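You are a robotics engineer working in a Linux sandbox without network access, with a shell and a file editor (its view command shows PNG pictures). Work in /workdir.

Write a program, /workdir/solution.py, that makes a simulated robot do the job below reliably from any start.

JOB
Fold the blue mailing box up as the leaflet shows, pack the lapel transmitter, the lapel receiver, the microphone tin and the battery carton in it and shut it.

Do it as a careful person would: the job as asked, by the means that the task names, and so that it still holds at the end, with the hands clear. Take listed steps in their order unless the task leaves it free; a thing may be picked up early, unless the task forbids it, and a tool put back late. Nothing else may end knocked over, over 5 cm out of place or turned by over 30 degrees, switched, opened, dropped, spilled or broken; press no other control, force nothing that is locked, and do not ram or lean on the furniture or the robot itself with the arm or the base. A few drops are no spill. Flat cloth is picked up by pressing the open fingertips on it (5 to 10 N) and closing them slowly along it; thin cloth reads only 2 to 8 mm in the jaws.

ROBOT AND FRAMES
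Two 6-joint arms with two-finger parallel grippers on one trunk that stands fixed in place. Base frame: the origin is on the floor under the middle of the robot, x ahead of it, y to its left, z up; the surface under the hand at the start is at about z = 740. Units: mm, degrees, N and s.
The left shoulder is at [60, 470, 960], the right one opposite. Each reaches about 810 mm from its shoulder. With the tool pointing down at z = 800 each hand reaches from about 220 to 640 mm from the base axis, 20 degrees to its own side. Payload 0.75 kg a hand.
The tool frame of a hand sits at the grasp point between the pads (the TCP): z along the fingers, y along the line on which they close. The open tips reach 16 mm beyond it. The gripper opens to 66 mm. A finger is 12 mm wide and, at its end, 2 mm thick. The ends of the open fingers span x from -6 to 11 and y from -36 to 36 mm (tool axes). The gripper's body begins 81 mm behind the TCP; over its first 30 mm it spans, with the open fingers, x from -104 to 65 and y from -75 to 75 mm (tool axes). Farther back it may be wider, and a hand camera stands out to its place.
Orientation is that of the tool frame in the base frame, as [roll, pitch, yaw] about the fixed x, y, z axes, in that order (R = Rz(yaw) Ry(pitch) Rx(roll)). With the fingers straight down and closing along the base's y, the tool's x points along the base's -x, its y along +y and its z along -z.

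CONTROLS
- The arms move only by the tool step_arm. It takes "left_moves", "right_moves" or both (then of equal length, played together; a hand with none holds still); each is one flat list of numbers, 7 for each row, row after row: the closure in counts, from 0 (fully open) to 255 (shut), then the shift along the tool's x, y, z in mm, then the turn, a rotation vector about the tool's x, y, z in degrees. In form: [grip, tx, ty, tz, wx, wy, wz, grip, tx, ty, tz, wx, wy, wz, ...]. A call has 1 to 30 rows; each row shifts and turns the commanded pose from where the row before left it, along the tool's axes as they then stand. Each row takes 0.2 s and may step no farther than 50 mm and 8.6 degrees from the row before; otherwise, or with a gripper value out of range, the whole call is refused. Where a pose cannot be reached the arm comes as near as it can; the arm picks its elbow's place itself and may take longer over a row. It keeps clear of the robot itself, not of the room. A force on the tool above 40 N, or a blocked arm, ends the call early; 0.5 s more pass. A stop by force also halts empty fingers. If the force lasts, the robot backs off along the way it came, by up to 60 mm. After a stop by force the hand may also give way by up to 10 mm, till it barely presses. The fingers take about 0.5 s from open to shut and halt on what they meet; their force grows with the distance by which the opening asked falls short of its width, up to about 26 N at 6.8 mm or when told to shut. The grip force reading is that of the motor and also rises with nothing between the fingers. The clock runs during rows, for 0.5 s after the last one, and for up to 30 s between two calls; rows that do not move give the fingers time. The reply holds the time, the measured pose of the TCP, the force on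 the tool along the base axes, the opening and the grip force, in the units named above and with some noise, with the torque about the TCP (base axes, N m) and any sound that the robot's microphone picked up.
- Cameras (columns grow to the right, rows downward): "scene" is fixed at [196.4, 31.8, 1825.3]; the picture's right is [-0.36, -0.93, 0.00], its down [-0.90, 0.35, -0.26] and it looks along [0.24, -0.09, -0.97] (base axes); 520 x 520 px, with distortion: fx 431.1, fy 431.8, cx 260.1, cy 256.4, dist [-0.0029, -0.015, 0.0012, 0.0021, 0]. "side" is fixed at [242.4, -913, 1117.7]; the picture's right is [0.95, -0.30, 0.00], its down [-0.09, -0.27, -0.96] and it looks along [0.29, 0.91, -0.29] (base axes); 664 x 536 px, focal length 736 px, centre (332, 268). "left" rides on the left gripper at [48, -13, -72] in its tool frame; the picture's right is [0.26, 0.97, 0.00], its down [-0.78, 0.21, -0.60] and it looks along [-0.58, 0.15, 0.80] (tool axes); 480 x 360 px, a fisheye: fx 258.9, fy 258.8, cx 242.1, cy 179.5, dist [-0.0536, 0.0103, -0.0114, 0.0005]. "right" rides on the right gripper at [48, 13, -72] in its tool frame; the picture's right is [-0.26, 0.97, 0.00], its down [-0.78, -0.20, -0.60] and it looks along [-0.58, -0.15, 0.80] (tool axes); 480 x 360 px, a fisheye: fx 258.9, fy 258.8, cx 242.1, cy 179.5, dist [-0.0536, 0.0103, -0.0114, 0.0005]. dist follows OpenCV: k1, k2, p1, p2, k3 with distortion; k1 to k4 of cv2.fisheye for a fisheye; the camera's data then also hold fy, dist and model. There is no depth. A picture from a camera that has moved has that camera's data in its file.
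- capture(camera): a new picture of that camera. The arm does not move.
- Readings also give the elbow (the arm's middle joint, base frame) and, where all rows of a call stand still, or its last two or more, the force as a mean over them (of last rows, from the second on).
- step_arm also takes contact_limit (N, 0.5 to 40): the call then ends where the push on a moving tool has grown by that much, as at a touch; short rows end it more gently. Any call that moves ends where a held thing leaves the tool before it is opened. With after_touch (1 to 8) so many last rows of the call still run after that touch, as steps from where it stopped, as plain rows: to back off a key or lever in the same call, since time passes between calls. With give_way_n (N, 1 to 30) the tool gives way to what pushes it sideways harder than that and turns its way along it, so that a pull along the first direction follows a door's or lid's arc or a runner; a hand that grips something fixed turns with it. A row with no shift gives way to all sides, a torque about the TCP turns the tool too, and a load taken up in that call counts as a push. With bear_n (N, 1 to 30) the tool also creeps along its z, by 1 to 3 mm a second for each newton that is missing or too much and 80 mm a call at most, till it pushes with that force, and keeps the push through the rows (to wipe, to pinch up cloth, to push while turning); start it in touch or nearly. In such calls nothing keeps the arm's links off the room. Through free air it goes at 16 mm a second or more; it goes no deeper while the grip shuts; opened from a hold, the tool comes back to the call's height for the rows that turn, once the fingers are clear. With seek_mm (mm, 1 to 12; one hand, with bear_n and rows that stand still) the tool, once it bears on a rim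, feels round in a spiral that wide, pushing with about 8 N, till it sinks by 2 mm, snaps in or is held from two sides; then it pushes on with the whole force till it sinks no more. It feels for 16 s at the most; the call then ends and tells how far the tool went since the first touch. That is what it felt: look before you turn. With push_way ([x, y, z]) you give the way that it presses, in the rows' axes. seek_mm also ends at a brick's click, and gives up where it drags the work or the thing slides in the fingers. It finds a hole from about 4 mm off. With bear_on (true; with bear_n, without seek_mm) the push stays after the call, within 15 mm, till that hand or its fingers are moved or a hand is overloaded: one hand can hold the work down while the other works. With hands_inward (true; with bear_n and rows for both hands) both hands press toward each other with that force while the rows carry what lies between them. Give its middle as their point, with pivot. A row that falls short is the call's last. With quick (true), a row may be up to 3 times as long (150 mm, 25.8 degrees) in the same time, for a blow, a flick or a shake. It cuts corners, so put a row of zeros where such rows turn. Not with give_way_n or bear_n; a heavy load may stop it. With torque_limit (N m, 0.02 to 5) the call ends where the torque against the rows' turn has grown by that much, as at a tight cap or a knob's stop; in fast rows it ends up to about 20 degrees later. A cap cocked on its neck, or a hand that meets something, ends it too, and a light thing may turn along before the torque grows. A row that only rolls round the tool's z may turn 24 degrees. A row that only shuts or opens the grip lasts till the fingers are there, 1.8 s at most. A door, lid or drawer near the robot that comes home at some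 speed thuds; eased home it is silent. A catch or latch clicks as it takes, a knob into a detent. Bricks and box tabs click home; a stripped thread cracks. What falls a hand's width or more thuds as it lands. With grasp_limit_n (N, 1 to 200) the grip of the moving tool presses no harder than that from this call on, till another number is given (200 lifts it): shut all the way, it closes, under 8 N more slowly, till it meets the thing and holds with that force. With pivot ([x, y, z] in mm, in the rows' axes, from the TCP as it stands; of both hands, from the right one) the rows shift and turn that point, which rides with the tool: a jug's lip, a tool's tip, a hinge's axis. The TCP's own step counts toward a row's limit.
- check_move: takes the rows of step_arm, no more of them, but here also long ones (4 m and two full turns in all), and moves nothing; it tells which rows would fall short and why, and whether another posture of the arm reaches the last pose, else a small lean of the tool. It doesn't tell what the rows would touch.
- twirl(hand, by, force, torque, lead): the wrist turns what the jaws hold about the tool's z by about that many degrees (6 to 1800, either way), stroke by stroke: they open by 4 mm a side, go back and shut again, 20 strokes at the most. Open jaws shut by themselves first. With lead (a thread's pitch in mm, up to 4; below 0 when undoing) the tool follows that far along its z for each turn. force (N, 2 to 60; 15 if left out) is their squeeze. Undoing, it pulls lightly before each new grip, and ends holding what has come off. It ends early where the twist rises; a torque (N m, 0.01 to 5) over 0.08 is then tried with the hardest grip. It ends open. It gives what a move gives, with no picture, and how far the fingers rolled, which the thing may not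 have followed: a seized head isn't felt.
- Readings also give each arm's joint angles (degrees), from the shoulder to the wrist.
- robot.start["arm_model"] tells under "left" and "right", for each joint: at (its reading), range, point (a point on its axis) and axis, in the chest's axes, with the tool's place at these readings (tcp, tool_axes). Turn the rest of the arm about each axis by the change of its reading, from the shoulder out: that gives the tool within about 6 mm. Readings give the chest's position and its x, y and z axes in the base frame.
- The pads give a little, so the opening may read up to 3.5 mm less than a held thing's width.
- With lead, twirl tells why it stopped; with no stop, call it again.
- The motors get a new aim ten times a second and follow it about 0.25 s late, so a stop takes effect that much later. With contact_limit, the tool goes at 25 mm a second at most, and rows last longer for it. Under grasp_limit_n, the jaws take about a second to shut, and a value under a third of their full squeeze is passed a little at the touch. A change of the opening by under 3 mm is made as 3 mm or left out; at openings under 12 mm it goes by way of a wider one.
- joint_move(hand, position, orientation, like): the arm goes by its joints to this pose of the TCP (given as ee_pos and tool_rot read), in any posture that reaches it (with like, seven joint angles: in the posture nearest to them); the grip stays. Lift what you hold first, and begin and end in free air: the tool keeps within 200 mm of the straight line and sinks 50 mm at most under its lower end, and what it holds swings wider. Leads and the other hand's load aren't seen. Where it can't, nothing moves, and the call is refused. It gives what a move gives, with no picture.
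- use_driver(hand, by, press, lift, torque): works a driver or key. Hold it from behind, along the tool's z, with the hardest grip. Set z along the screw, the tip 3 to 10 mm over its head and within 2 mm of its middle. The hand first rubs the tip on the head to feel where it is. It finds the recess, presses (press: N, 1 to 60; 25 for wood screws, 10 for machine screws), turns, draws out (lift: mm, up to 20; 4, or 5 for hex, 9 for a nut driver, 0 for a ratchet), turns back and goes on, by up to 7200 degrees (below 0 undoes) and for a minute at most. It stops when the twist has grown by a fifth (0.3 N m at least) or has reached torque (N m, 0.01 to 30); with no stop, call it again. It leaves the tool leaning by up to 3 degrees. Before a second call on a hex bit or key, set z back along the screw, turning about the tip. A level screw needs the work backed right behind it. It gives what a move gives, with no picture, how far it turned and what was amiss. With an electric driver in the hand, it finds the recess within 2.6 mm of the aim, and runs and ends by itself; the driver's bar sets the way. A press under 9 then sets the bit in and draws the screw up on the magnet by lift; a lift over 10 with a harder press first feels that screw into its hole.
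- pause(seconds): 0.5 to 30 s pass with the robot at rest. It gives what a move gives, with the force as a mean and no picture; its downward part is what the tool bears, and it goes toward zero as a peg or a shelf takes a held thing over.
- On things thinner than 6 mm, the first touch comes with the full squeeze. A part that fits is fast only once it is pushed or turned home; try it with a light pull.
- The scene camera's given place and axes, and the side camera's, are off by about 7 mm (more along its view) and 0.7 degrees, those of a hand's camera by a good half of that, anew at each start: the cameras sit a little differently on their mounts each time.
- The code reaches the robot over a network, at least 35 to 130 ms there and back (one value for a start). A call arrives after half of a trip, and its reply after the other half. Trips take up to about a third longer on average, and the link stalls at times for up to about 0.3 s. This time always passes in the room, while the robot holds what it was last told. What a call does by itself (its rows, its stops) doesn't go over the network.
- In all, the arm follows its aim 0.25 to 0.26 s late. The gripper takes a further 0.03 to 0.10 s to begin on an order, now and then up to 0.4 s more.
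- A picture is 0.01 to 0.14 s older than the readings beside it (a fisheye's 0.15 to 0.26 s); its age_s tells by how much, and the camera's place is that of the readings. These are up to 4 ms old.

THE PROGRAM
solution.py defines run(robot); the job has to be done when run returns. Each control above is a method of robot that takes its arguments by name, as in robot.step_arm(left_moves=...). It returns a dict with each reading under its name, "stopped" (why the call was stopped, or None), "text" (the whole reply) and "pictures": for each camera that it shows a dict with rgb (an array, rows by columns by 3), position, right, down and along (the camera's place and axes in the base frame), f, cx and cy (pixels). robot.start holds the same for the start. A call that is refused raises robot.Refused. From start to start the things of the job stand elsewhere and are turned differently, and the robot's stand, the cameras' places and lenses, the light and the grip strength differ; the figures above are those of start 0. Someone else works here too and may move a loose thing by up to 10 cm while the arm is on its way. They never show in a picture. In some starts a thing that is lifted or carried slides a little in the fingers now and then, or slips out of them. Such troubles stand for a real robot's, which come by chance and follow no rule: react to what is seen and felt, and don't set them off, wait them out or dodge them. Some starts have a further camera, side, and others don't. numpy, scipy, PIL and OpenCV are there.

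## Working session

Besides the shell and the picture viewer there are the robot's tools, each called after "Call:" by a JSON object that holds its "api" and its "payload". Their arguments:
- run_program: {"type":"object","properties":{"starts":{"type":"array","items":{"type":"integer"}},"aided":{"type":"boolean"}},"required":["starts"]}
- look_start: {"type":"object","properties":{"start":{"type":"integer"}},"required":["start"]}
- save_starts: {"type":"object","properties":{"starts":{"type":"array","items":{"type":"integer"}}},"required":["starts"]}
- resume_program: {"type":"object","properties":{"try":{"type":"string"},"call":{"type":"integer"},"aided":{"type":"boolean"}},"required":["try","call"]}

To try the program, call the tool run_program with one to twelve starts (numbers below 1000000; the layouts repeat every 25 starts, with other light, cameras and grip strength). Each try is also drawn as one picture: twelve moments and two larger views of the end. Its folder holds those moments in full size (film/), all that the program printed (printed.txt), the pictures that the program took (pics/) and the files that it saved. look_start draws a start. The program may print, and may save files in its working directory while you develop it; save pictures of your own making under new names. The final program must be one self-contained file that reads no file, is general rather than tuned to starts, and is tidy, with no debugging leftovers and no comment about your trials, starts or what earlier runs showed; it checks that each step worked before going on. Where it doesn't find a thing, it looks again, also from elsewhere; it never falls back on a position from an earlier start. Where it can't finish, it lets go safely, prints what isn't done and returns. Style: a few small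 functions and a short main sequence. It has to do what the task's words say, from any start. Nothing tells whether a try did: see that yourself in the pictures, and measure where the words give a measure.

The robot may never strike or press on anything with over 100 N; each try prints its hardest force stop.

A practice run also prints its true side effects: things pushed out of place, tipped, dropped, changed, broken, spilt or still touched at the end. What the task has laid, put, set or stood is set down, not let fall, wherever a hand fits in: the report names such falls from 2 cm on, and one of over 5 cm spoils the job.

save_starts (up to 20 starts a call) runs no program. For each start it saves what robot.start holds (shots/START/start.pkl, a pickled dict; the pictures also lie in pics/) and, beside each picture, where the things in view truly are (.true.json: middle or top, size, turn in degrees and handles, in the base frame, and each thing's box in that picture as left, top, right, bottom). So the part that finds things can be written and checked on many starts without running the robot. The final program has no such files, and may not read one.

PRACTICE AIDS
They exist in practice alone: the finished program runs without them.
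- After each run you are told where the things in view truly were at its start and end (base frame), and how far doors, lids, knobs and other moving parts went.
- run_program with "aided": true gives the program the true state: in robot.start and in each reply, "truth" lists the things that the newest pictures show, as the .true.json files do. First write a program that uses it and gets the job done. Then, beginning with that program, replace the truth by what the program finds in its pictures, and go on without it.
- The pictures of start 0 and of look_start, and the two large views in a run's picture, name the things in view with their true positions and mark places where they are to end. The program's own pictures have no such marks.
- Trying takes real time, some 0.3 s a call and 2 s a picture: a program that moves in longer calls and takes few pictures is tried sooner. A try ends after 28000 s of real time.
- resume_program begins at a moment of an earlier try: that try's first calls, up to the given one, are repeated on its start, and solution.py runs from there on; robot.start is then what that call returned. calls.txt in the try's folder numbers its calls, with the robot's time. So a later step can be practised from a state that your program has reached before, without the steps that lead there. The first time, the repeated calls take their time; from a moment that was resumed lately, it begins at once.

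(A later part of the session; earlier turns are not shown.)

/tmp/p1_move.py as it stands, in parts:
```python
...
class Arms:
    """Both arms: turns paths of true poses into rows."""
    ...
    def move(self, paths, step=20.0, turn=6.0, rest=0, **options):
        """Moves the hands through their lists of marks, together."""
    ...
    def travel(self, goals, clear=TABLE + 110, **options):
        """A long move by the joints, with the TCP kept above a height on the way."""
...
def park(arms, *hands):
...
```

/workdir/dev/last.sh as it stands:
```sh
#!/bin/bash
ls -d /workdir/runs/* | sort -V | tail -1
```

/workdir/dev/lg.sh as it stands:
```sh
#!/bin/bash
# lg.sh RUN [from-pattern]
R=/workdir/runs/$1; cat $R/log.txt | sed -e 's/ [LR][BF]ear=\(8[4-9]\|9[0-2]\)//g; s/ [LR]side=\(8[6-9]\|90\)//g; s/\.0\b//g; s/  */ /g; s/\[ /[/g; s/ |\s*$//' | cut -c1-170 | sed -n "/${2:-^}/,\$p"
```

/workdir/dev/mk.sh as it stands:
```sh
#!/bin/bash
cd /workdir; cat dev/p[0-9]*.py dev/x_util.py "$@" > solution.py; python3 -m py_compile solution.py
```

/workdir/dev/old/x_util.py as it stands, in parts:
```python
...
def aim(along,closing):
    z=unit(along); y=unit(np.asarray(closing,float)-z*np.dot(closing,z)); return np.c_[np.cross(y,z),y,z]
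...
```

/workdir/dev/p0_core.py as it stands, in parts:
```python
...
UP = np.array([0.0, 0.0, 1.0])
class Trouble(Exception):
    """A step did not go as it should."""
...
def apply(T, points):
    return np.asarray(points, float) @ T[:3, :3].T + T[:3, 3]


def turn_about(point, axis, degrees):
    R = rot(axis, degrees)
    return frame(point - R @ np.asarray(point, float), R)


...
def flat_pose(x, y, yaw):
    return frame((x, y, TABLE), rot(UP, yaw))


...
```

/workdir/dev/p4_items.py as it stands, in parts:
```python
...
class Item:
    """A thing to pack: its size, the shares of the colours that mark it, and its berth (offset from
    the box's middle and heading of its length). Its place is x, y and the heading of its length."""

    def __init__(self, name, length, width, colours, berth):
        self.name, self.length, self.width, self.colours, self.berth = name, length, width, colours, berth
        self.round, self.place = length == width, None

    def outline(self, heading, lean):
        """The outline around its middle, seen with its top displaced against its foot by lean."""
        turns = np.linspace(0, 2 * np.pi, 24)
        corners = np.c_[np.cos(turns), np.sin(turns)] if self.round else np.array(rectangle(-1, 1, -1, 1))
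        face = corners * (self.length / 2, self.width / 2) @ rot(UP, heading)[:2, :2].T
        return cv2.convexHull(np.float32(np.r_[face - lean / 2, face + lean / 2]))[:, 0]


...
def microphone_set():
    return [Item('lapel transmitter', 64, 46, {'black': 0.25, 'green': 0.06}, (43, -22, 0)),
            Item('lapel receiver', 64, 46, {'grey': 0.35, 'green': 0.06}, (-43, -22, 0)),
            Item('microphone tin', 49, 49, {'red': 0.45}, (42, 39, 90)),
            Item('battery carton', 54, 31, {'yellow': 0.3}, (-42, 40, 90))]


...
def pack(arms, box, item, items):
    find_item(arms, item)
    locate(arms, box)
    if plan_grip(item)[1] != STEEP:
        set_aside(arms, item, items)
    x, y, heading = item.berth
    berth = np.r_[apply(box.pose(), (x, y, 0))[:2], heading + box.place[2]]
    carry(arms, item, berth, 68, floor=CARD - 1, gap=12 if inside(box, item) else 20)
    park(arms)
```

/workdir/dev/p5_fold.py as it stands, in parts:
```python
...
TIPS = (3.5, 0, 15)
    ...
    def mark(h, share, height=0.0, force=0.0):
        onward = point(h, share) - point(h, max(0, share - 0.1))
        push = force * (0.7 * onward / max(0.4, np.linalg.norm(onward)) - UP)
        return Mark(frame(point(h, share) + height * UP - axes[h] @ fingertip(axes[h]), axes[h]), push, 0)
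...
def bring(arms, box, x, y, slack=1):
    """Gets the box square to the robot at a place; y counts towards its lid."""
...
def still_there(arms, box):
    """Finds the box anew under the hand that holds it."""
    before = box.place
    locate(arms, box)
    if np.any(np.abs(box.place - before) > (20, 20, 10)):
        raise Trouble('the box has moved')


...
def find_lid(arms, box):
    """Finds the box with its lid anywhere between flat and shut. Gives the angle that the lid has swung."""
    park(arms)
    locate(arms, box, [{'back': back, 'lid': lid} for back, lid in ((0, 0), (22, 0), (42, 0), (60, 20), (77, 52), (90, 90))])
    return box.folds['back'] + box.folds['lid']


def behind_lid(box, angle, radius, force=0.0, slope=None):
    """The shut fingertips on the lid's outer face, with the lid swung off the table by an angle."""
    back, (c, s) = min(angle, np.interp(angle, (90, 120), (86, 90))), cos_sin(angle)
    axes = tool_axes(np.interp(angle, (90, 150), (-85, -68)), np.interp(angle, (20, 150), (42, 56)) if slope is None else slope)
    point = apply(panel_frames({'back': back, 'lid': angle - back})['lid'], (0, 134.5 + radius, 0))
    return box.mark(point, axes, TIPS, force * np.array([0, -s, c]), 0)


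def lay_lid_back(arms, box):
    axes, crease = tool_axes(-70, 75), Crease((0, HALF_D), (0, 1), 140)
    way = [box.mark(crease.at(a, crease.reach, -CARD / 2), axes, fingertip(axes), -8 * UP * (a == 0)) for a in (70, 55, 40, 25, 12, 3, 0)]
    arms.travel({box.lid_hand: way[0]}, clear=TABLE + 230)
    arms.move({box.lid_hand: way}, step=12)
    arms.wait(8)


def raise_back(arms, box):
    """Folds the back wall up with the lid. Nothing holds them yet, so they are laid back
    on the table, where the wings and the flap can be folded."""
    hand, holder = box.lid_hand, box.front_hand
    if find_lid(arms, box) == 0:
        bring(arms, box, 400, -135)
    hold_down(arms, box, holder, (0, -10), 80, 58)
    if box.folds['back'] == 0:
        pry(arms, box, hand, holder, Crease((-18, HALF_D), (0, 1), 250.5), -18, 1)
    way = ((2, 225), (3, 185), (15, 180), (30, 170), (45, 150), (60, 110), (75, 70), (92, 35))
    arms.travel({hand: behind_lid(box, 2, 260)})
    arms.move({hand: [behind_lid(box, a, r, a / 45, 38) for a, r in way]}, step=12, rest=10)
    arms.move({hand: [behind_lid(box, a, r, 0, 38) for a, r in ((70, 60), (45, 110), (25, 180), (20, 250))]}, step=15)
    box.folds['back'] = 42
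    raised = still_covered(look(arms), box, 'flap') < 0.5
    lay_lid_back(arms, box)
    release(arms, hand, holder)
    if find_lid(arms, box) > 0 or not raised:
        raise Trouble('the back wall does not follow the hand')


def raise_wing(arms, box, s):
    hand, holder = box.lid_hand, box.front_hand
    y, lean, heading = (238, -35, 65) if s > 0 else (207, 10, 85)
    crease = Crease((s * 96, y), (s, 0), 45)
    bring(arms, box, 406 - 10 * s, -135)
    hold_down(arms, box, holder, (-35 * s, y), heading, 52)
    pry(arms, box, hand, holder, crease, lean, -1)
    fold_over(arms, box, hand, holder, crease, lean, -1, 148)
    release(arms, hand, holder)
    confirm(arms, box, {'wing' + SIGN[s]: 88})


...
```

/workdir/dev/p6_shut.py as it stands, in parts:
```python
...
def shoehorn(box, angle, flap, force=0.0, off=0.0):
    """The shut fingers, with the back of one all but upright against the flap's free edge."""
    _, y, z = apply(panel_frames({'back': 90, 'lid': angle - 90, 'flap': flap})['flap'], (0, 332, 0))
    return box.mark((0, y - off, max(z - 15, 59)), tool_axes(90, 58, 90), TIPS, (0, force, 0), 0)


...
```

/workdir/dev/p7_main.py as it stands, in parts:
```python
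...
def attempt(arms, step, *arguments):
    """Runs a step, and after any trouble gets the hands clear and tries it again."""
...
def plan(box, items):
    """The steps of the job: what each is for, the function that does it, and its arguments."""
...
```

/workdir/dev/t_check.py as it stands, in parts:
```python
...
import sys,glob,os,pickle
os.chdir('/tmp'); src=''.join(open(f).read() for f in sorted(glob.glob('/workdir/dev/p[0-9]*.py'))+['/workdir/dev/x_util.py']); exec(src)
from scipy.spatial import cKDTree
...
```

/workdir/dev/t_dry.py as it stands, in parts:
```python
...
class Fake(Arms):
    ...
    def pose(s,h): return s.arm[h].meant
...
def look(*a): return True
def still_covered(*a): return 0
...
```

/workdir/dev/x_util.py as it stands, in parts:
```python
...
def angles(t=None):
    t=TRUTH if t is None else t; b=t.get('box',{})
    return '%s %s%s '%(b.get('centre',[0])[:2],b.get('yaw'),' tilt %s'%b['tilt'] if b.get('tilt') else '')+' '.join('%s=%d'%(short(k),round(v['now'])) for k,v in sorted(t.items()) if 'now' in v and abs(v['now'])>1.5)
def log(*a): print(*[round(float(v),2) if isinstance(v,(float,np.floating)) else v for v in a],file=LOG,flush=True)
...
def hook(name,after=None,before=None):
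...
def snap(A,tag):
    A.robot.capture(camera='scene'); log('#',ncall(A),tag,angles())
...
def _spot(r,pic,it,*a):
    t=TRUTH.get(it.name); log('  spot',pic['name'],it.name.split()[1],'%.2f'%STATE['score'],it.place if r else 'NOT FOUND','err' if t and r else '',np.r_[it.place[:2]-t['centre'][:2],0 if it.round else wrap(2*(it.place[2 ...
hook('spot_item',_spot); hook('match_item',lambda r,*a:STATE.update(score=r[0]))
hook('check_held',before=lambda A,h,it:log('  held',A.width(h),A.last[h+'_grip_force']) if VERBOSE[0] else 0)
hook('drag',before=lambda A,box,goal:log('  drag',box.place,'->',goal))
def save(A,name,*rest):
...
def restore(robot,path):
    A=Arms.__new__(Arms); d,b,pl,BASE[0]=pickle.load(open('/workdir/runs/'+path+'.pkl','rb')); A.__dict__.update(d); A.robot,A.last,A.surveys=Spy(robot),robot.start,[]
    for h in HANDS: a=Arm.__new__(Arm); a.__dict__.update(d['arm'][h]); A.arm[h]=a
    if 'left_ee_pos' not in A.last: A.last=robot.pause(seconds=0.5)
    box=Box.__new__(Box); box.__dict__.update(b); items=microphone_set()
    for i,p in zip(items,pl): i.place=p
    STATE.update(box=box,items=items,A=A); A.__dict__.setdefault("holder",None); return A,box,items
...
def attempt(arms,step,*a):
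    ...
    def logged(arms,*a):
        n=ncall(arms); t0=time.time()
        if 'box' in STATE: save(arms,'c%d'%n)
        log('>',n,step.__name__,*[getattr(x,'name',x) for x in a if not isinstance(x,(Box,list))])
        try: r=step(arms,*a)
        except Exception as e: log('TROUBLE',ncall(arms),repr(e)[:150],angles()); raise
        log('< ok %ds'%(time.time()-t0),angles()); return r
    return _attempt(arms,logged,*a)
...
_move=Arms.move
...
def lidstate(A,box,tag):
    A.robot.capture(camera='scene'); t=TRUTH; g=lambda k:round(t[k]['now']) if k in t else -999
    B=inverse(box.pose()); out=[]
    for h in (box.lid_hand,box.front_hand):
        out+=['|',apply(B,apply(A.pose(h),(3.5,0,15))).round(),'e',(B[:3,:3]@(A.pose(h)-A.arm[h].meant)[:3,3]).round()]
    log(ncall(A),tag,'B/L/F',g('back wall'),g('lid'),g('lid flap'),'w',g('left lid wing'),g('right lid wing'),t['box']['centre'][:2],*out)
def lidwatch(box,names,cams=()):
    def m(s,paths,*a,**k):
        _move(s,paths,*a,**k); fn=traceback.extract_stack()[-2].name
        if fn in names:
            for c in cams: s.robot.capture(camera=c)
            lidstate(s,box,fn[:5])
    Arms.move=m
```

```bash
cd /workdir; python3 - <<'EOF'
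s=open('dev/p4_items.py').read()
s=s.replace("(42, 39, 90)","(42, 35, -90)").replace("(-42, 40, 90)","(-40, 30, 0)").replace("(43, -22, 0)","(45, -25, 0)").replace("(-43, -22, 0)","(-40, -25, 0)")
s=s.replace("berth = np.r_[apply(box.pose(), (x, y, 0))[:2], heading + box.place[2]]","berth = np.r_[apply(flat_pose(*box.place), (x, y + 3 * box.mirror, 0))[:2], heading + box.place[2]]")
s=s.replace("offset from\n    the box's middle and","offset from\n    the middle of the box's inside and")
open('dev/p4_items.py','w').write(s)
s=open('dev/p5_fold.py').read()
s=s.replace("behind_lid(box, a, r, a / 45, 38)","behind_lid(box, a, r, a / 45, 46 - a / 9)").replace("behind_lid(box, a, r, 0, 38)","behind_lid(box, a, r, 0, 46 - a / 9)").replace("behind_lid(box, 2, 260)","behind_lid(box, 2, 260, 0, 46)")
open('dev/p5_fold.py','w').write(s)
EOF
V=1 python3 dev/t_dry.py 11:12 10 | tail -3
cat > dev/e2.py <<'EOF'
VERBOSE[0]=1
def run(robot):
    A,box,items=restore(robot,'072_start13/c302')
    lidwatch(box,('raise_back','pry','lay_lid_back'),())
    try:
        for st in plan(box,items)[11:]: 
            attempt(A,*st[1:]); Arms.move=_wmove
    except Trouble as e: log('GAVE UP',e)
EOF
dev/mk.sh dev/e2.py
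```

```text
10 raise_back [] hands 68 
   left  spare  28 q2max  42 q3max 138 q4  -10..  86 q5   10..  78 q6 -144..  55 jump  12 | body z  24 plate 120 leaflet 158
   right spare 162 q2max  35 q3max 138 q4    0..  64 q5   22..  70 q6 -103..   3 jump   6 | body z  39 plate 131 leaflet 168
```

Call:
{"api": "resume_program", "payload": {"try": "072_start13", "call": 302, "aided": true}}

```text
start 13: the program ran to its end; ended at 1289 s after 274 calls; force stops 4, the hardest at 40 N; side effects: none; picture: runs/077_start13/film.png
truly, at the start (base frame, mm): blue mailing box middle [452.0, 107.0, 741.0], turned 154.0 degrees; lapel transmitter middle [563.0, -224.0, 750.0], turned 60.0 degrees; blue mailing box inside top [451.0, 105.0, 743.0], turned 154.0 degrees; lapel receiver middle [399.0, -309.0, 750.0], turned 68.0 degrees; microphone tin middle [367.0, 455.0, 749.0], turned -19.0 degrees; battery carton middle [581.0, 460.0, 748.0], turned 91.0 degrees; blue mailing box lid middle [360.0, -84.0, 741.0], turned to 0.0 degrees (shut 90.0, open 0.0); blue mailing box back wall middle [405.0, 9.0, 741.0], turned to -0.0 degrees (shut 90.0, open 0.0); blue mailing box right lid wing middle [253.0, -36.0, 741.0], turned to 0.0 degrees (shut 90.0, open 0.0); blue mailing box right back ear middle [290.0, 65.0, 741.0], turned to 0.0 degrees (shut 90.0, open 0.0); blue mailing box lid flap middle [317.0, -172.0, 741.0], turned to 0.0 degrees (shut 90.0, open 0.0); blue mailing box left lid wing middle [464.0, -137.0, 741.0], turned to 0.0 degrees (shut 90.0, open 0.0); blue mailing box left back ear middle [520.0, -46.0, 741.0], turned to 0.0 degrees (shut 90.0, open 0.0); blue mailing box right front ear middle [383.0, 259.0, 741.0], turned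 to -0.0 degrees (shut 90.0, open 0.0); blue mailing box right side middle [336.0, 162.0, 741.0], turned to 0.0 degrees (shut 90.0, open 0.0); blue mailing box front wall middle [499.0, 204.0, 741.0], turned to -0.0 degrees (shut 90.0, open 0.0)
truly, at the end (base frame, mm): blue mailing box middle [459.0, 65.0, 741.0], turned -167.0 degrees; lapel transmitter middle [491.0, 65.0, 753.0], turned 109.0 degrees; blue mailing box inside top [459.0, 64.0, 743.0], turned -167.0 degrees; lapel receiver middle [415.0, 54.0, 753.0], turned 90.0 degrees; microphone tin middle [485.0, 114.0, 752.0], turned -94.0 degrees; battery carton middle [406.0, 94.0, 751.0], turned 96.0 degrees; blue mailing box right front ear middle [371.0, 126.0, 769.0], turned to 89.9 degrees (shut 90.0, open 0.0); blue mailing box wall top middle [442.0, 142.0, 795.0], turned to 84.4 degrees (shut 90.0, open 0.0); blue mailing box front wall middle [441.0, 145.0, 768.0], turned to 89.5 degrees (shut 90.0, open 0.0); blue mailing box inner wall middle [443.0, 138.0, 769.0], turned to 94.8 degrees (shut 90.0, open 0.0); blue mailing box lid flap middle [449.0, 111.0, 812.0], turned to 46.7 degrees (shut 90.0, open 0.0); blue mailing box left front ear middle [513.0, 158.0, 769.0], turned to 89.9 degrees (shut 90.0, open 0.0)
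truly, parts that move: blue mailing box lid turns from 90 (shut) to 0 (open) degrees: 0 at the start, -0.1 to 122.3 on the way, 118.2 at the end; blue mailing box back wall turns from 90 (shut) to 0 (open) degrees: -0 at the start, -1.5 to 40.9 on the way, 40.8 at the end; blue mailing box right lid wing turns from 90 (shut) to 0 (open) degrees: 0 at the start, 0 to 149.9 on the way, 106.2 at the end; blue mailing box right back ear turns from 90 (shut) to 0 (open) degrees: 0 at the start, 0 to 172 on the way, 172 at the end; blue mailing box lid flap turns from 90 (shut) to 0 (open) degrees: 0 at the start, 0 to 120.6 on the way, 46.7 at the end; blue mailing box left lid wing turns from 90 (shut) to 0 (open) degrees: 0 at the start, 0 to 162.2 on the way, 106.2 at the end; blue mailing box left back ear turns from 90 (shut) to 0 (open) degrees: 0 at the start, 0 to 85.4 on the way, 85.4 at the end; blue mailing box right front ear turns from 90 (shut) to 0 (open) degrees: -0 at the start, -0 to 90.1 on the way, 89.9 at the end
```

```bash
cd /workdir; dev/lg.sh $(basename $(dev/last.sh))
```

```text
> 302 raise_back
 fit scene [416.8 76.1 1.1] err [2.8 -0.9 -0.8]
 fit scene [416.8 76.1 1.1] err [2.8 -0.9 -0.7]
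 drag [416.8 76.1 1.1] -> [400. 135. 0.]
 fit scene [406.7 125. 1.5] err [2.7 -1. -0.6]
 fit scene [406.9 124.2 1.5] err [2.9 -0.8 -0.7]
315 pry B/L/F -999 0 0 w -999 -999 [404, 125] | [-18. 309. 10.] e [-4. 1. 1.] | [-4. -9. 4.] e [-4. -1. -1.]
317 pry B/L/F -999 0 0 w -999 -999 [405, 124] | [-16. 302. 11.] e [-2. 1. 1.] | [-4. -8. 4.] e [-4. -1. -1.]
319 pry B/L/F -999 29 5 w -999 -999 [406, 124] | [-12. 265. 132.] e [1. -6. 4.] | [-2. -8. 4.] e [-3. -1. -1.]
321 pry B/L/F -999 8 1 w -999 -999 [406, 124] | [-14. 309. 19.] e [-0. -0. 1.] | [-2. -7. 4.] e [-3. -0. -1.]
 fit scene [408.4 122. 1.9] err [2.4 -2. -0.2]
326 raise B/L/F 6 116 1 w -999 -999 [407, 125] | [-1. 83. 92.] e [-1. -2. 3.] | [-3. -11. 4.] e [-2. -1. -1.]
328 raise B/L/F 0 -999 -999 w -999 -999 [407, 125] | [0. 367. 102.] e [0. 0. -1.] | [-3. -11. 4.] e [-2. -1. -1.]
332 lay_l B/L/F -999 0 0 w -999 0 [407, 125] | [-1. 220. 4.] e [-2. 3. 1.] | [-3. -11. 4.] e [-2. -1. -1.]
 fit scene [410.2 122.8 2.4] err [3.2 -1.2 -0.6]
< ok 47s [407, 124] -177 Fw=90 inw=90 wtop=90
> 337 raise_wing 1
 fit scene [410.2 122.7 2.4] err [3.2 -1.3 -0.6]
 drag [410.2 122.7 2.4] -> [396. 135. 0.]
 fit scene [399.9 131.5 1.2] err [2.9 -2.5 -0.6]
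 fit scene [400.8 133.3 1.1] err [2.8 -0.7 -0.7]
 fit scene [405.3 128.3 -0.4] err [2.3 -0.7 -0.4]
 fit scene [406.6 126.9 -0.8] err [2.6 -1.1 -0.8]
< ok 30s [404, 128] 180 Fw=90 inw=90 wtop=90
> 367 raise_wing -1
 fit scene [406.6 126.7 -0.9] err [2.6 -1.3 -0.9]
 drag [406.6 126.7 -0.9] -> [416. 135. 0.]
 fit scene [419. 133.3 0.2] err [3. -2.7 -0.6]
 fit scene [419.4 135.3 -0.1] err [3.4 -0.7 -0.9]
 fit scene [422.3 135.5 -0.3] err [5.3 -0.5 -0.6]
 fit scene [431.4 135.5 -1.9] err [3.4 -2.5 -0.9]
< ok 31s [428, 138] 179 Fw=90 inw=90 Rwing=89 wtop=90
> 397 raise_flap
 fit scene [431.5 135.4 -2. ] err [3.5 -2.6 -0.9]
 drag [431.5 135.4 -2. ] -> [416. 135. 0.]
 fit scene [424.5 135. -1.3] err [3.5 -2. -1. ]
 drag [424.5 135. -1.3] -> [416. 135. 0.]
 fit scene [421.8 134.5 -1. ] err [3.8 -2.5 -1. ]
 fit scene [422.8 136. -1.5] err [4.8 -1. -1.2]
 fit scene [423.8 135.6 -1.9] err [4.8 -1.4 -1.6]
 fit scene [423.8 136. -1.3] err [3.8 -0. -1. ]
< ok 32s [420, 136] 180 Fw=90 inw=90 flap=59 Rwing=89 wtop=90
> 424 bring 398 -14
 fit scene [423.8 135.9 -1.3] err [3.8 -0.1 -1. ]
 drag [423.8 135.9 -1.3] -> [398. 14. 0.]
 fit scene [408.4 31.7 -0.9] err [1.4 1.7 -0.6]
 drag [408.4 31.7 -0.9] -> [398. 14. 0.]
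 fit scene [406.2 19.6 -1.5] err [2.2 1.6 -0.4]
< ok 13s [404, 18] 179 Fw=90 inw=90 Lwing=88 lid=6 flap=58 Rwing=89 wtop=90
> 435 pack lapel transmitter
 spot scene transmitter 0.90 [525. -440. 6.] err [3. -1. 2.]
 fit scene [406.1 19.4 -1.5] err [2.1 1.4 -0.4]
 spot right transmitter 0.93 [526. -442. 3.] err [4. -3. -1.]
 held 45.3 19.2
 held 45.3 18.9
 spot right transmitter 0.91 [447.3 -9.8 -3. ] err [8.3 -2.8 -3. ]
< ok 10s [404, 18] 179 Fw=90 inw=90 Lwing=88 lid=6 flap=58 Rwing=89 wtop=90
> 448 pack lapel receiver
 spot scene receiver 0.88 [386. -437. 3.] err [4. 1. -2.]
 fit scene [406.1 19.3 -1.5] err [2.1 1.3 -0.4]
 spot right receiver 0.94 [386. -440. 6.] err [4. -2. 1.]
 held 45.4 18.6
 held 45.4 19.1
 spot right receiver 0.93 [363.4 -9.6 -3. ] err [7.4 -0.6 -1. ]
< ok 11s [404, 18] 179 Fw=90 inw=90 Lwing=88 lid=6 flap=58 Rwing=89 wtop=90
> 461 pack microphone tin
 spot scene tin 0.97 [373. 455. -2.7] err [6. 0. 0.]
 fit scene [406.4 19.3 -1.6] err [2.4 1.3 -0.5]
 spot left tin 0.97 [374. 453. -3.1] err [7. -2. 0.]
 held 47.6 19.2
 held 47.6 19.7
 spot left tin 0.94 [445.3 49.2 -47.5] err [2.3 -4.8 0. ]
< ok 10s [404, 18] 179 Fw=90 inw=90 Lwing=88 lid=6 flap=58 Rwing=89 wtop=90
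> 474 pack battery carton
 spot scene carton 0.80 [526. 475. -3.] err [8. -1. -3.]
 fit scene [406.2 19.5 -1.5] err [2.2 1.5 -0.5]
 spot left carton 0.89 [526. 473. 0.] err [8. -3. 0.]
 held 0 24.7
TROUBLE 480 Trouble('the battery carton is not in the fingers') [404, 18] 179 Fw=90 inw=90 Lwing=88 lid=6 flap=58 Rwing=89 wtop=90
> 484 pack battery carton
 spot scene carton 0.81 [590. 488. 3.] err [8. -1. 3.]
 fit scene [406.2 19.5 -1.5] err [2.2 1.5 -0.4]
 spot left carton 0.89 [591. 486. 3.] err [9. -3. 3.]
 held 30.2 18.4
 held 30.2 19
 spot left carton 0.87 [527. 471. 3.] err [8. -3. 4.]
 spot left carton 0.89 [527. 471. 0.] err [8. -3. 1.]
 held 30.1 18.8
 held 30.1 19
 spot left carton 0.97 [365. 55.6 -3. ] err [5. 0.6 -2. ]
< ok 17s [403, 21] 178 Fw=90 inw=90 Lwing=88 lid=6 flap=58 Rwing=89 wtop=90
> 507 shut
 fit scene [405.4 22.3 -2.2] err [2.4 1.3 -0.3]
 fit scene [405.7 22.1 -2.3] err [2.7 1.1 -0.5]
 fit scene [407.7 21.9 -2.3] err [3.7 1.9 -0.5]
!! call 521 {'stopped in row 8 (right hand)': 'the force on the tool passed its limit at 40 N (the readings are from after stopped in row 8 (right hand): the force on the
!! call 522 {'stopped in row 7 (right hand)': 'the force on the tool passed its limit at 40 N (the readings are from after stopped in row 7 (right hand): the force on the
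TROUBLE 522 Trouble('stopped in row 7 (right hand): the force on the tool passed its limit at 40 N (the readings are from after the stop); the commanded pose is n [404, 2
> 530 shut
 fit scene [424.4 33.3 2.8] err [0.4 1.3 -0.1]
 fit scene [424.2 33.3 2.8] err [0.2 1.3 -0.1]
!! call 539 {'stopped in row 10 (right hand)': 'the force on the tool passed its limit at 40 N (the readings are from afte stopped in row 10 (right hand): the force on th
!! call 540 {'stopped in row 9 (right hand)': 'the force on the tool passed its limit at 40 N (the readings are from after stopped in row 9 (right hand): the force on the
TROUBLE 540 Trouble('stopped in row 9 (right hand): the force on the tool passed its limit at 40 N (the readings are from after the stop); the commanded pose is n [424, 3
> 548 shut
 fit scene [456.5 49.1 11.6] err [0.5 1.1 -0.7]
 fit scene [456.5 49. 11.6] err [0.5 1. -0.9]
 fit scene [459. 40.7 12.2] err [3. -7.3 0.2]
TROUBLE 572 Trouble('the lid does not go down') [456, 48] -168 Fw=90 inw=90 Lwing=107 lid=98 flap=59 Rwing=104 wtop=89
GAVE UP the lid does not go down
```

```bash
cd /workdir; python3 - <<'EOF'
s=open('dev/p5_fold.py').read()
a=s.index("def raise_back(");b=s.index("def raise_wing(")
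s=s[:a]+'''def tipped(box, angle, width, push=0.0, off=0.0):
    """The fingers astride the front wall, with the box tipped forward by an angle."""
    T = turn_about((0, -83, 0), (1, 0, 0), angle)
    return box.mark(apply(T, (0, -78, 18 + off)), T[:3, :3] @ aim(-UP, np.array([0, 1, 0])), TIPS, -push * UP, width)


def raise_back(arms, box):
    """Tips the box to get a finger under the lid, and folds the back wall up. Nothing holds it yet,
    so it is laid back on the table, where the wings and the flap can be folded."""
    hand, holder = box.lid_hand, box.front_hand
    if find_lid(arms, box) == 0:
        bring(arms, box, 400, -115, slack=2)
    arms.holder = holder
    arms.travel({holder: tipped(box, 0, 44, off=60), hand: behind_lid(box, 2, 260, 0, 46)})
    still_there(arms, box)
    arms.move({holder: [tipped(box, 0, 44), tipped(box, 0, 0)]}, step=12, rest=4)
    arms.move({holder: tipped(box, 12, 0, 2)}, turn=3, rest=2)
    arms.move({hand: [behind_lid(box, 2, 180, 0, 46), behind_lid(box, 6, 170, 0, 46)]}, step=12)
    arms.move({holder: tipped(box, 0, 0, 14)}, turn=3, rest=2)
    way = ((20, 165), (35, 150), (50, 120), (65, 80), (80, 45), (91, 25))
    arms.move({hand: [behind_lid(box, a, r, a / 45, 46 - a / 9) for a, r in way]}, step=12, rest=10)
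    arms.move({hand: [behind_lid(box, a, r, 0, 46 - a / 9) for a, r in ((70, 60), (45, 110), (25, 180), (20, 250))]}, step=15)
    box.folds['back'] = 42
    raised = still_covered(look(arms), box, 'flap') < 0.5
    lay_lid_back(arms, box)
    park(arms, hand)
    arms.move({holder: [tipped(box, 0, 0), tipped(box, 0, 40), tipped(box, 0, 40), tipped(box, 0, 40, off=60)]}, step=12)
    if find_lid(arms, box) > 0 or not raised:
        raise Trouble('the back wall does not follow the hand')


'''+s[b:]
open('dev/p5_fold.py','w').write(s)
EOF
V=1 python3 dev/t_dry.py 11:12 10 | tail -3
cat > dev/e2.py <<'EOF'
VERBOSE[0]=1
def run(robot):
    A,box,items=restore(robot,'072_start13/c302')
    lidwatch(box,('raise_back','lay_lid_back'),())
    try: raise_back(A,box)
    except Trouble as e: log('GAVE UP',e)
    snap(A,'end')
EOF
sed -i "s/t\['box'\]\['centre'\]\[:2\],\*out)/t['box']['centre'][:2],t['box'].get('tilt',''),*out)/" dev/x_util.py
dev/mk.sh dev/e2.py
```

```text
10 raise_back [] hands 88 
   left  spare  42 q2max  40 q3max 138 q4    0..  88 q5   23..  74 q6 -145..   3 jump  10 | body z  22 plate 125 leaflet 157
   right spare 153 q2max  35 q3max 138 q4    0..  16 q5   23..  70 q6  -25..  38 jump   6 | body z  63 plate 131 leaflet 148
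```

Call:
{"api": "resume_program", "payload": {"try": "072_start13", "call": 302, "aided": true}}

```text
start 13: the program ran to its end; ended at 725 s after 33 calls; force stops 0; side effects: none; picture: runs/078_start13/film.png
truly, at the start (base frame, mm): blue mailing box middle [452.0, 107.0, 741.0], turned 154.0 degrees; lapel transmitter middle [563.0, -224.0, 750.0], turned 60.0 degrees; blue mailing box inside top [451.0, 105.0, 743.0], turned 154.0 degrees; lapel receiver middle [399.0, -309.0, 750.0], turned 68.0 degrees; microphone tin middle [367.0, 455.0, 749.0], turned -19.0 degrees; battery carton middle [581.0, 460.0, 748.0], turned 91.0 degrees; blue mailing box lid middle [360.0, -84.0, 741.0], turned to 0.0 degrees (shut 90.0, open 0.0); blue mailing box back wall middle [405.0, 9.0, 741.0], turned to -0.0 degrees (shut 90.0, open 0.0); blue mailing box right lid wing middle [253.0, -36.0, 741.0], turned to 0.0 degrees (shut 90.0, open 0.0); blue mailing box right back ear middle [290.0, 65.0, 741.0], turned to 0.0 degrees (shut 90.0, open 0.0); blue mailing box lid flap middle [317.0, -172.0, 741.0], turned to 0.0 degrees (shut 90.0, open 0.0); blue mailing box left lid wing middle [464.0, -137.0, 741.0], turned to 0.0 degrees (shut 90.0, open 0.0); blue mailing box left back ear middle [520.0, -46.0, 741.0], turned to 0.0 degrees (shut 90.0, open 0.0); blue mailing box right front ear middle [383.0, 259.0, 741.0], turned to -0.0 degrees (shut 90.0, open 0.0); blue mailing box right side middle [336.0, 162.0, 741.0], turned to 0.0 degrees (shut 90.0, open 0.0); blue mailing box front wall middle [499.0, 204.0, 741.0], turned to -0.0 degrees (shut 90.0, open 0.0)
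truly, at the end (base frame, mm): blue mailing box middle [406.0, 111.0, 741.0], turned -178.0 degrees; lapel transmitter middle [522.0, -439.0, 750.0], turned 94.0 degrees; blue mailing box inside top [407.0, 109.0, 743.0], turned -178.0 degrees; lapel receiver middle [382.0, -438.0, 750.0], turned 95.0 degrees; microphone tin middle [367.0, 455.0, 749.0], turned -19.0 degrees; battery carton middle [518.0, 476.0, 748.0], turned 90.0 degrees; blue mailing box wall top middle [404.0, 189.0, 795.0], turned to 89.4 degrees (shut 90.0, open 0.0); blue mailing box lid flap middle [416.0, -198.0, 759.0], turned to 1.2 degrees (shut 90.0, open 0.0); blue mailing box front wall middle [404.0, 192.0, 768.0], turned to 89.5 degrees (shut 90.0, open 0.0); blue mailing box inner wall middle [404.0, 185.0, 769.0], turned to 89.8 degrees (shut 90.0, open 0.0); blue mailing box left front ear middle [476.0, 191.0, 768.0], turned to 89.6 degrees (shut 90.0, open 0.0); blue mailing box right side middle [305.0, 107.0, 768.0], turned to 90.0 degrees (shut 90.0, open 0.0); blue mailing box right lid wing middle [296.0, -107.0, 750.0], turned to 0.3 degrees (shut 90.0, open 0.0); blue mailing box lid middle [413.0, -100.0, 750.0], turned to 3.6 degrees (shut 90.0, open 0.0)
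truly, parts that move: blue mailing box lid turns from 90 (shut) to 0 (open) degrees: 0 at the start, 0 to 23.2 on the way, 3.6 at the end; blue mailing box back wall turns from 90 (shut) to 0 (open) degrees: -0 at the start, -1.6 to 79.3 on the way, 1.4 at the end; blue mailing box right lid wing turns from 90 (shut) to 0 (open) degrees: 0 at the start, 0 to 0.3 on the way, 0.3 at the end; blue mailing box right back ear turns from 90 (shut) to 0 (open) degrees: 0 at the start, 0 to 89 on the way, 87.9 at the end; blue mailing box lid flap turns from 90 (shut) to 0 (open) degrees: 0 at the start, 0 to 1.4 on the way, 1.2 at the end; blue mailing box left lid wing turns from 90 (shut) to 0 (open) degrees: 0 at the start, 0 to 0.2 on the way, 0.2 at the end; blue mailing box left back ear turns from 90 (shut) to 0 (open) degrees: 0 at the start, 0 to 89 on the way, 85.4 at the end; blue mailing box right front ear turns from 90 (shut) to 0 (open) degrees: -0 at the start, -0 to -0 on the way, -0 at the end
```

```bash
cd /workdir; dev/lg.sh $(basename $(dev/last.sh))
```

```text
 fit scene [416.8 76.1 1.1] err [2.8 -0.9 -0.8]
 fit scene [416.6 76.1 1.1] err [2.6 -0.9 -0.7]
 drag [416.6 76.1 1.1] -> [400. 115. 0.]
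 fit scene [407.2 107.3 1. ] err [3.2 -0.7 -0.8]
 fit scene [407.3 107.3 1. ] err [3.3 -0.7 -0.9]
313 raise B/L/F 0 -999 0 w -999 -999 [404, 109] 0 | [-1. 393. 12.] e [-1. -1. 1.] | [-2. -79. 19.] e [-2. -1. 1.]
315 raise B/L/F -2 -999 0 w -999 -999 [405, 111] 12 | [-0. 393. 12.] e [-1. -1. 1.] | [-1. -82. 19.] e [-1. -0. 1.]
317 raise B/L/F -999 0 0 w 0 0 [406, 112] 12 | [1. 306. 24.] e [1. 3. 1.] | [-1. -83. 19.] e [-1. -1. 1.]
319 raise B/L/F -999 9 1 w 0 0 [406, 111] 1 | [1. 305. 25.] e [1. 1. 1.] | [-0. -81. 19.] e [-0. -3. 1.]
322 raise B/L/F 79 23 -999 w -999 0 [406, 111] 0 | [1. 87. 82.] e [1. 1. 2.] | [0. -81. 19.] e [0. -3. 1.]
324 raise B/L/F 33 -999 1 w -999 -999 [406, 111] 0 | [-1. 367. 104.] e [-1. 1. 1.] | [0. -80. 19.] e [0. -2. 1.]
328 lay_l B/L/F 0 0 1 w 0 0 [406, 111] 0 | [-0. 220. 4.] e [-2. 2. 1.] | [1. -80. 19.] e [1. -2. 1.]
332 raise B/L/F 1 4 -999 w -999 -999 [406, 111] 0 | [-173. 565. 194.] e [-3. 1. -1.] | [-1. -80. 78.] e [-1. -2. -0.]
 fit scene [409.4 109.2 1. ] err [3.4 -1.8 -0.8]
# 335 end [406, 111] -178 Fw=90 inw=90 lid=4 wtop=89
```

```bash
cd /workdir; python3 - <<'EOF'
s=open('dev/p5_fold.py').read()
s=s.replace("way = ((20, 165), (35, 150), (50, 120), (65, 80), (80, 45), (91, 25))","way = ((20, 165), (35, 150), (50, 110), (62, 60), (72, 20), (82, -10), (90, -12))")
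s=s.replace("behind_lid(box, a, r, a / 45, 46 - a / 9)","behind_lid(box, a, r, a / 25, 46 - a / 9)")
s=s.replace("((70, 60), (45, 110), (25, 180), (20, 250))","((65, 10), (45, 80), (25, 180), (20, 250))")
open('dev/p5_fold.py','w').write(s)
EOF
V=1 python3 dev/t_dry.py 11:12 10 | tail -3
cat > dev/e2.py <<'EOF'
VERBOSE[0]=0
def run(robot):
    A,box,items=restore(robot,'072_start13/c302')
    lidwatch(box,('raise_back','raise_lid','swing_lid','tuck_flap','press_lid'),())
    try:
        for st in plan(box,items)[11:]: attempt(A,*st[1:])
    except Trouble as e: log('GAVE UP',e)
EOF
dev/mk.sh dev/e2.py
```

```text
10 raise_back [] hands 88 
   left  spare  42 q2max  45 q3max 138 q4    0..  95 q5   23..  74 q6 -145..   3 jump  10 | body z  22 plate 125 leaflet 157
   right spare 153 q2max  35 q3max 138 q4    0..  16 q5   23..  70 q6  -25..  38 jump   6 | body z  63 plate 131 leaflet 148
```

Call:
{"api": "resume_program", "payload": {"try": "072_start13", "call": 302, "aided": true}}

```text
start 13: the program ran to its end; ended at 1201 s after 254 calls; force stops 0; side effects: none; picture: runs/079_start13/film.png
truly, at the start (base frame, mm): blue mailing box middle [452.0, 107.0, 741.0], turned 154.0 degrees; lapel transmitter middle [563.0, -224.0, 750.0], turned 60.0 degrees; blue mailing box inside top [451.0, 105.0, 743.0], turned 154.0 degrees; lapel receiver middle [399.0, -309.0, 750.0], turned 68.0 degrees; microphone tin middle [367.0, 455.0, 749.0], turned -19.0 degrees; battery carton middle [581.0, 460.0, 748.0], turned 91.0 degrees; blue mailing box lid middle [360.0, -84.0, 741.0], turned to 0.0 degrees (shut 90.0, open 0.0); blue mailing box back wall middle [405.0, 9.0, 741.0], turned to -0.0 degrees (shut 90.0, open 0.0); blue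 mailing box right lid wing middle [253.0, -36.0, 741.0], turned to 0.0 degrees (shut 90.0, open 0.0); blue mailing box right back ear middle [290.0, 65.0, 741.0], turned to 0.0 degrees (shut 90.0, open 0.0); blue mailing box lid flap middle [317.0, -172.0, 741.0], turned to 0.0 degrees (shut 90.0, open 0.0); blue mailing box left lid wing middle [464.0, -137.0, 741.0], turned to 0.0 degrees (shut 90.0, open 0.0); blue mailing box left back ear middle [520.0, -46.0, 741.0], turned to 0.0 degrees (shut 90.0, open 0.0); blue mailing box right front ear middle [383.0, 259.0, 741.0], turned to -0.0 degrees (shut 90.0, open 0.0); blue mailing box right side middle [336.0, 162.0, 741.0], turned to 0.0 degrees (shut 90.0, open 0.0); blue mailing box front wall middle [499.0, 204.0, 741.0], turned to -0.0 degrees (shut 90.0, open 0.0)
truly, at the end (base frame, mm): blue mailing box middle [403.0, 18.0, 741.0], turned 179.0 degrees; lapel transmitter middle [441.0, -10.0, 753.0], turned 89.0 degrees; blue mailing box inside top [403.0, 16.0, 743.0], turned 179.0 degrees; lapel receiver middle [356.0, -8.0, 753.0], turned 91.0 degrees; microphone tin middle [442.0, 58.0, 752.0], turned -106.0 degrees; battery carton middle [357.0, 51.0, 751.0], turned 89.0 degrees; blue mailing box right front ear middle [331.0, 97.0, 768.0], turned to 89.6 degrees (shut 90.0, open 0.0); blue mailing box wall top middle [404.0, 97.0, 795.0], turned to 89.1 degrees (shut 90.0, open 0.0); blue mailing box front wall middle [404.0, 100.0, 768.0], turned to 89.5 degrees (shut 90.0, open 0.0); blue mailing box inner wall middle [404.0, 93.0, 769.0], turned to 90.1 degrees (shut 90.0, open 0.0); blue mailing box right back ear middle [330.0, -60.0, 768.0], turned to 89.5 degrees (shut 90.0, open 0.0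); blue mailing box lid flap middle [404.0, 88.0, 766.0], turned to 85.1 degrees (shut 90.0, open 0.0)
truly, parts that move: blue mailing box lid turns from 90 (shut) to 0 (open) degrees: 0 at the start, -0.1 to 94.7 on the way, 94.7 at the end; blue mailing box back wall turns from 90 (shut) to 0 (open) degrees: -0 at the start, -1.7 to 90.5 on the way, 87.7 at the end; blue mailing box right lid wing turns from 90 (shut) to 0 (open) degrees: 0 at the start, 0 to 151 on the way, 88.5 at the end; blue mailing box right back ear turns from 90 (shut) to 0 (open) degrees: 0 at the start, 0 to 89.6 on the way, 89.5 at the end; blue mailing box lid flap turns from 90 (shut) to 0 (open) degrees: 0 at the start, 0 to 118.5 on the way, 85.1 at the end; blue mailing box left lid wing turns from 90 (shut) to 0 (open) degrees: 0 at the start, 0 to 160.1 on the way, 88.1 at the end; blue mailing box left back ear turns from 90 (shut) to 0 (open) degrees: 0 at the start, 0 to 89.6 on the way, 89.5 at the end; blue mailing box right front ear turns from 90 (shut) to 0 (open) degrees: -0 at the start, -0 to 90 on the way, 89.6 at the end
```

```bash
cd /workdir; dev/lg.sh $(basename $(dev/last.sh)) | grep -v "spot\|drag"
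```

```text
> 302 raise_back
313 raise B/L/F 0 -999 0 w -999 -999 [404, 111] 0 | [-1. 393. 12.] e [-1. -2. 1.] | [-2. -79. 18.] e [-2. -1. 0.]
315 raise B/L/F -2 -999 0 w -999 -999 [404, 113] 12 | [-1. 393. 12.] e [-1. -2. 1.] | [-1. -83. 18.] e [-1. -1. -0.]
317 raise B/L/F -999 0 0 w 0 0 [405, 114] 12 | [1. 306. 24.] e [1. 2. 1.] | [-1. -84. 18.] e [-1. -2. -0.]
319 raise B/L/F -999 8 1 w 0 0 [405, 113] 1 | [1. 305. 25.] e [1. 1. 1.] | [-0. -81. 18.] e [-0. -3. 0.]
322 raise B/L/F 89 15 -999 w -999 -999 [405, 113] 0 | [3. 84. 50.] e [3. -2. 8.] | [-0. -81. 18.] e [-0. -3. 0.]
324 raise B/L/F 38 -999 1 w -999 -999 [406, 113] 0 | [-1. 368. 104.] e [-1. 1. 0.] | [-0. -81. 18.] e [-0. -3. 0.]
331 raise B/L/F 1 4 -999 w -999 -999 [406, 112] 0 | [-173. 566. 194.] e [-3. 0. -1.] | [-1. -79. 78.] e [-1. -1. -0.]
< ok 42s [406, 112] -178 Fw=90 inw=90 lid=4 wtop=90
> 333 raise_wing 1
< ok 35s [403, 127] 179 Fw=90 inw=90 wtop=90
> 363 raise_wing -1
< ok 36s [426, 137] 179 Fw=90 inw=90 Rwing=89 wtop=90
> 398 raise_flap
< ok 30s [422, 136] 180 Fw=90 inw=90 flap=58 Rwing=89 wtop=90
> 425 bring 398 -14
< ok 14s [402, 16] 180 Fw=90 inw=90 Lwing=88 lid=4 flap=57 Rwing=89 wtop=90
> 436 pack lapel transmitter
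< ok 11s [402, 16] 180 Fw=90 inw=90 Lwing=88 lid=4 flap=57 Rwing=89 wtop=89
> 449 pack lapel receiver
< ok 11s [402, 17] 180 Fw=90 inw=90 Lwing=88 lid=4 flap=57 Rwing=89 wtop=89
> 462 pack microphone tin
< ok 11s [402, 16] 180 Fw=90 inw=90 Lwing=88 lid=4 flap=57 Rwing=89 wtop=89
> 475 pack battery carton
TROUBLE 481 Trouble('the battery carton is not in the fingers') [402, 16] 180 Fw=90 inw=90 Lwing=88 lid=4 flap=57 Rwing=89 wtop=89
> 485 pack battery carton
< ok 17s [402, 18] 179 Fw=90 inw=90 Lwing=88 lid=4 flap=57 Rwing=89 wtop=89
> 508 shut
516 raise B/L/F 1 4 -999 w -999 89 [402, 18] 0 | [-96. 195. 22.] e [-0. 0. 2.] | [-4. -77. 56.] e [-4. -3. -3.]
518 raise B/L/F 51 8 -999 w -999 90 [402, 17] 1 | [-97. 134. 104.] e [-1. 3. -1.] | [-3. -77. 55.] e [-3. -3. -4.]
520 raise B/L/F -999 7 -999 w -999 89 [402, 17] 0 | [-95. 177. 122.] e [1. 1. 1.] | [-3. -77. 55.] e [-3. -3. -4.]
525 swing B/L/F -999 21 57 w 88 89 [402, 17] 0 | [-1. 87. 161.] e [-1. 1. 2.] | [-3. -77. 55.] e [-3. -3. -4.]
527 swing B/L/F 90 56 57 w 88 89 [402, 17] 0 | [-0. -1. 115.] e [-0. 2. 2.] | [-3. -77. 55.] e [-3. -3. -4.]
529 tuck_ B/L/F 90 56 57 w 88 89 [402, 17] 0 | [-0. -2. 115.] e [-0. 1. 2.] | [-1. -122. 74.] e [-1. -3. 0.]
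532 tuck_ B/L/F 90 56 57 w 88 89 [402, 17] 0 | [-2. -5. 115.] e [0. 1. 2.] | [-1. -125. 80.] e [-1. -2. -0.]
534 tuck_ B/L/F 90 65 57 w 88 89 [402, 17] 0 | [1. 14. 89.] e [1. 0. 3.] | [-1. -124. 80.] e [-1. -2. 0.]
536 tuck_ B/L/F 90 65 95 w 88 89 [402, 17] 0 | [1. 13. 88.] e [1. -0. 2.] | [-0. -71. 55.] e [-0. -6. -4.]
538 tuck_ B/L/F 90 65 97 w 88 89 [403, 18] 0 | [1. 12. 89.] e [1. 1. 7.] | [-0. -71. 55.] e [-0. -5. -4.]
540 tuck_ B/L/F 90 68 99 w 88 89 [403, 18] 0 | [2. 11. 86.] e [1. 1. 8.] | [-0. -71. 55.] e [-0. -4. -4.]
542 tuck_ B/L/F 88 78 99 w 88 89 [403, 18] 0 | [1. 10. 76.] e [1. 1. 2.] | [-1. -71. 55.] e [-1. -4. -3.]
544 tuck_ B/L/F 88 79 95 w 88 89 [403, 18] 0 | [1. 11. 75.] e [1. 1. 2.] | [-3. -104. 71.] e [-2. -1. 1.]
546 tuck_ B/L/F 88 95 85 w -999 88 [403, 18] 0 | [-0. 10. 57.] e [-0. 3. -0.] | [-3. -104. 71.] e [-2. -2. 1.]
551 press B/L/F -999 94 86 w 88 88 [403, 18] 0 | [-3. -42. 54.] e [-2. 2. -1.] | [-179. -440. 195.] e [-2. -3. -0.]
< ok 56s [403, 18] 179 Fw=90 inw=90 flap=85 wtop=89
```

```bash
cd /workdir; python3 - <<'EOF'
s=open('dev/p6_shut.py').read()
s=s.replace("max(z - 15, 59)","max(z - 15, 63)")
open('dev/p6_shut.py','w').write(s)
EOF
cat > dev/e1.py <<'EOF'
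VERBOSE[0]=0
def _placed(r,A,item,goal,*a,**k):
    t=TRUTH.get(item.name); b=TRUTH.get('box'); box=STATE['box']
    if t and 'floor' in k: log('  placed off',np.round((np.array(t['centre'][:2])-b['centre'][:2])-(goal[:2]-box.place[:2])))
hook('carry',_placed)
def _tm(s,paths,*a,**k):
    _move(s,paths,*a,**k); fn=traceback.extract_stack()[-2].name
    if fn=='tuck_flap' and len(paths)==2 and 'truth' in s.robot.start: lidstate(s,STATE['box'],'tuck')
Arms.move=_tm
EOF
python3 - <<'EOF'
s=open('/workdir/dev/x_util.py').read()
s=s.replace("""    t=TRUTH.get(it.name); log('  spot',""","""    t=TRUTH.get(it.name)
    if VERBOSE[0] or not r or STATE['score']<0.75 or (t and np.abs(it.place[:2]-t['centre'][:2]).max()>9): log('  spot',""")
s=s.replace("hook('drag',before=lambda A,box,goal:log('  drag',box.place,'->',goal))","hook('drag',before=lambda A,box,goal:log('  drag',box.place,'->',goal) if VERBOSE[0] else STATE.update(drags=STATE.get('drags',0)+1))")
s=s.replace("log('< ok %ds'%(time.time()-t0),angles())","log('< ok %ds d%d'%(time.time()-t0,STATE.pop('drags',0)),angles())")
open('/workdir/dev/x_util.py','w').write(s)
EOF
cat > dev/lg.sh <<'EOF'
#!/bin/bash
# lg.sh RUN [from-pattern]
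R=/workdir/runs/$1; cat $R/log.txt | sed -e 's/ [LR][BF]ear=\(8[6-9]\|9[0-2]\)//g; s/ [LR]side=\(8[8-9]\|90\)//g; s/ \(Fw\|inw\|wtop\)=\(89\|90\|91\)//g; s/\.0\b//g; s/  */ /g; s/\[ /[/g; s/ |\s*$//; s/the force on the tool passed its limit at/F/; s/(the readings.*//' | cut -c1-170 | sed -n "/${2:-^}/,\$p" | awk '/^>/{if(p)print p; p=$0; next} /^< ok/{print p" "$0; p=""; next} {if(p)print p; p=""; print} END{if(p)print p}' | sed -e 's/^> //; s/< ok [0-9]*s/ok/; s/clear_away/clr/; s/lapel \|microphone \|battery //'
EOF
dev/mk.sh dev/e1.py
```

```text
(no output)
```

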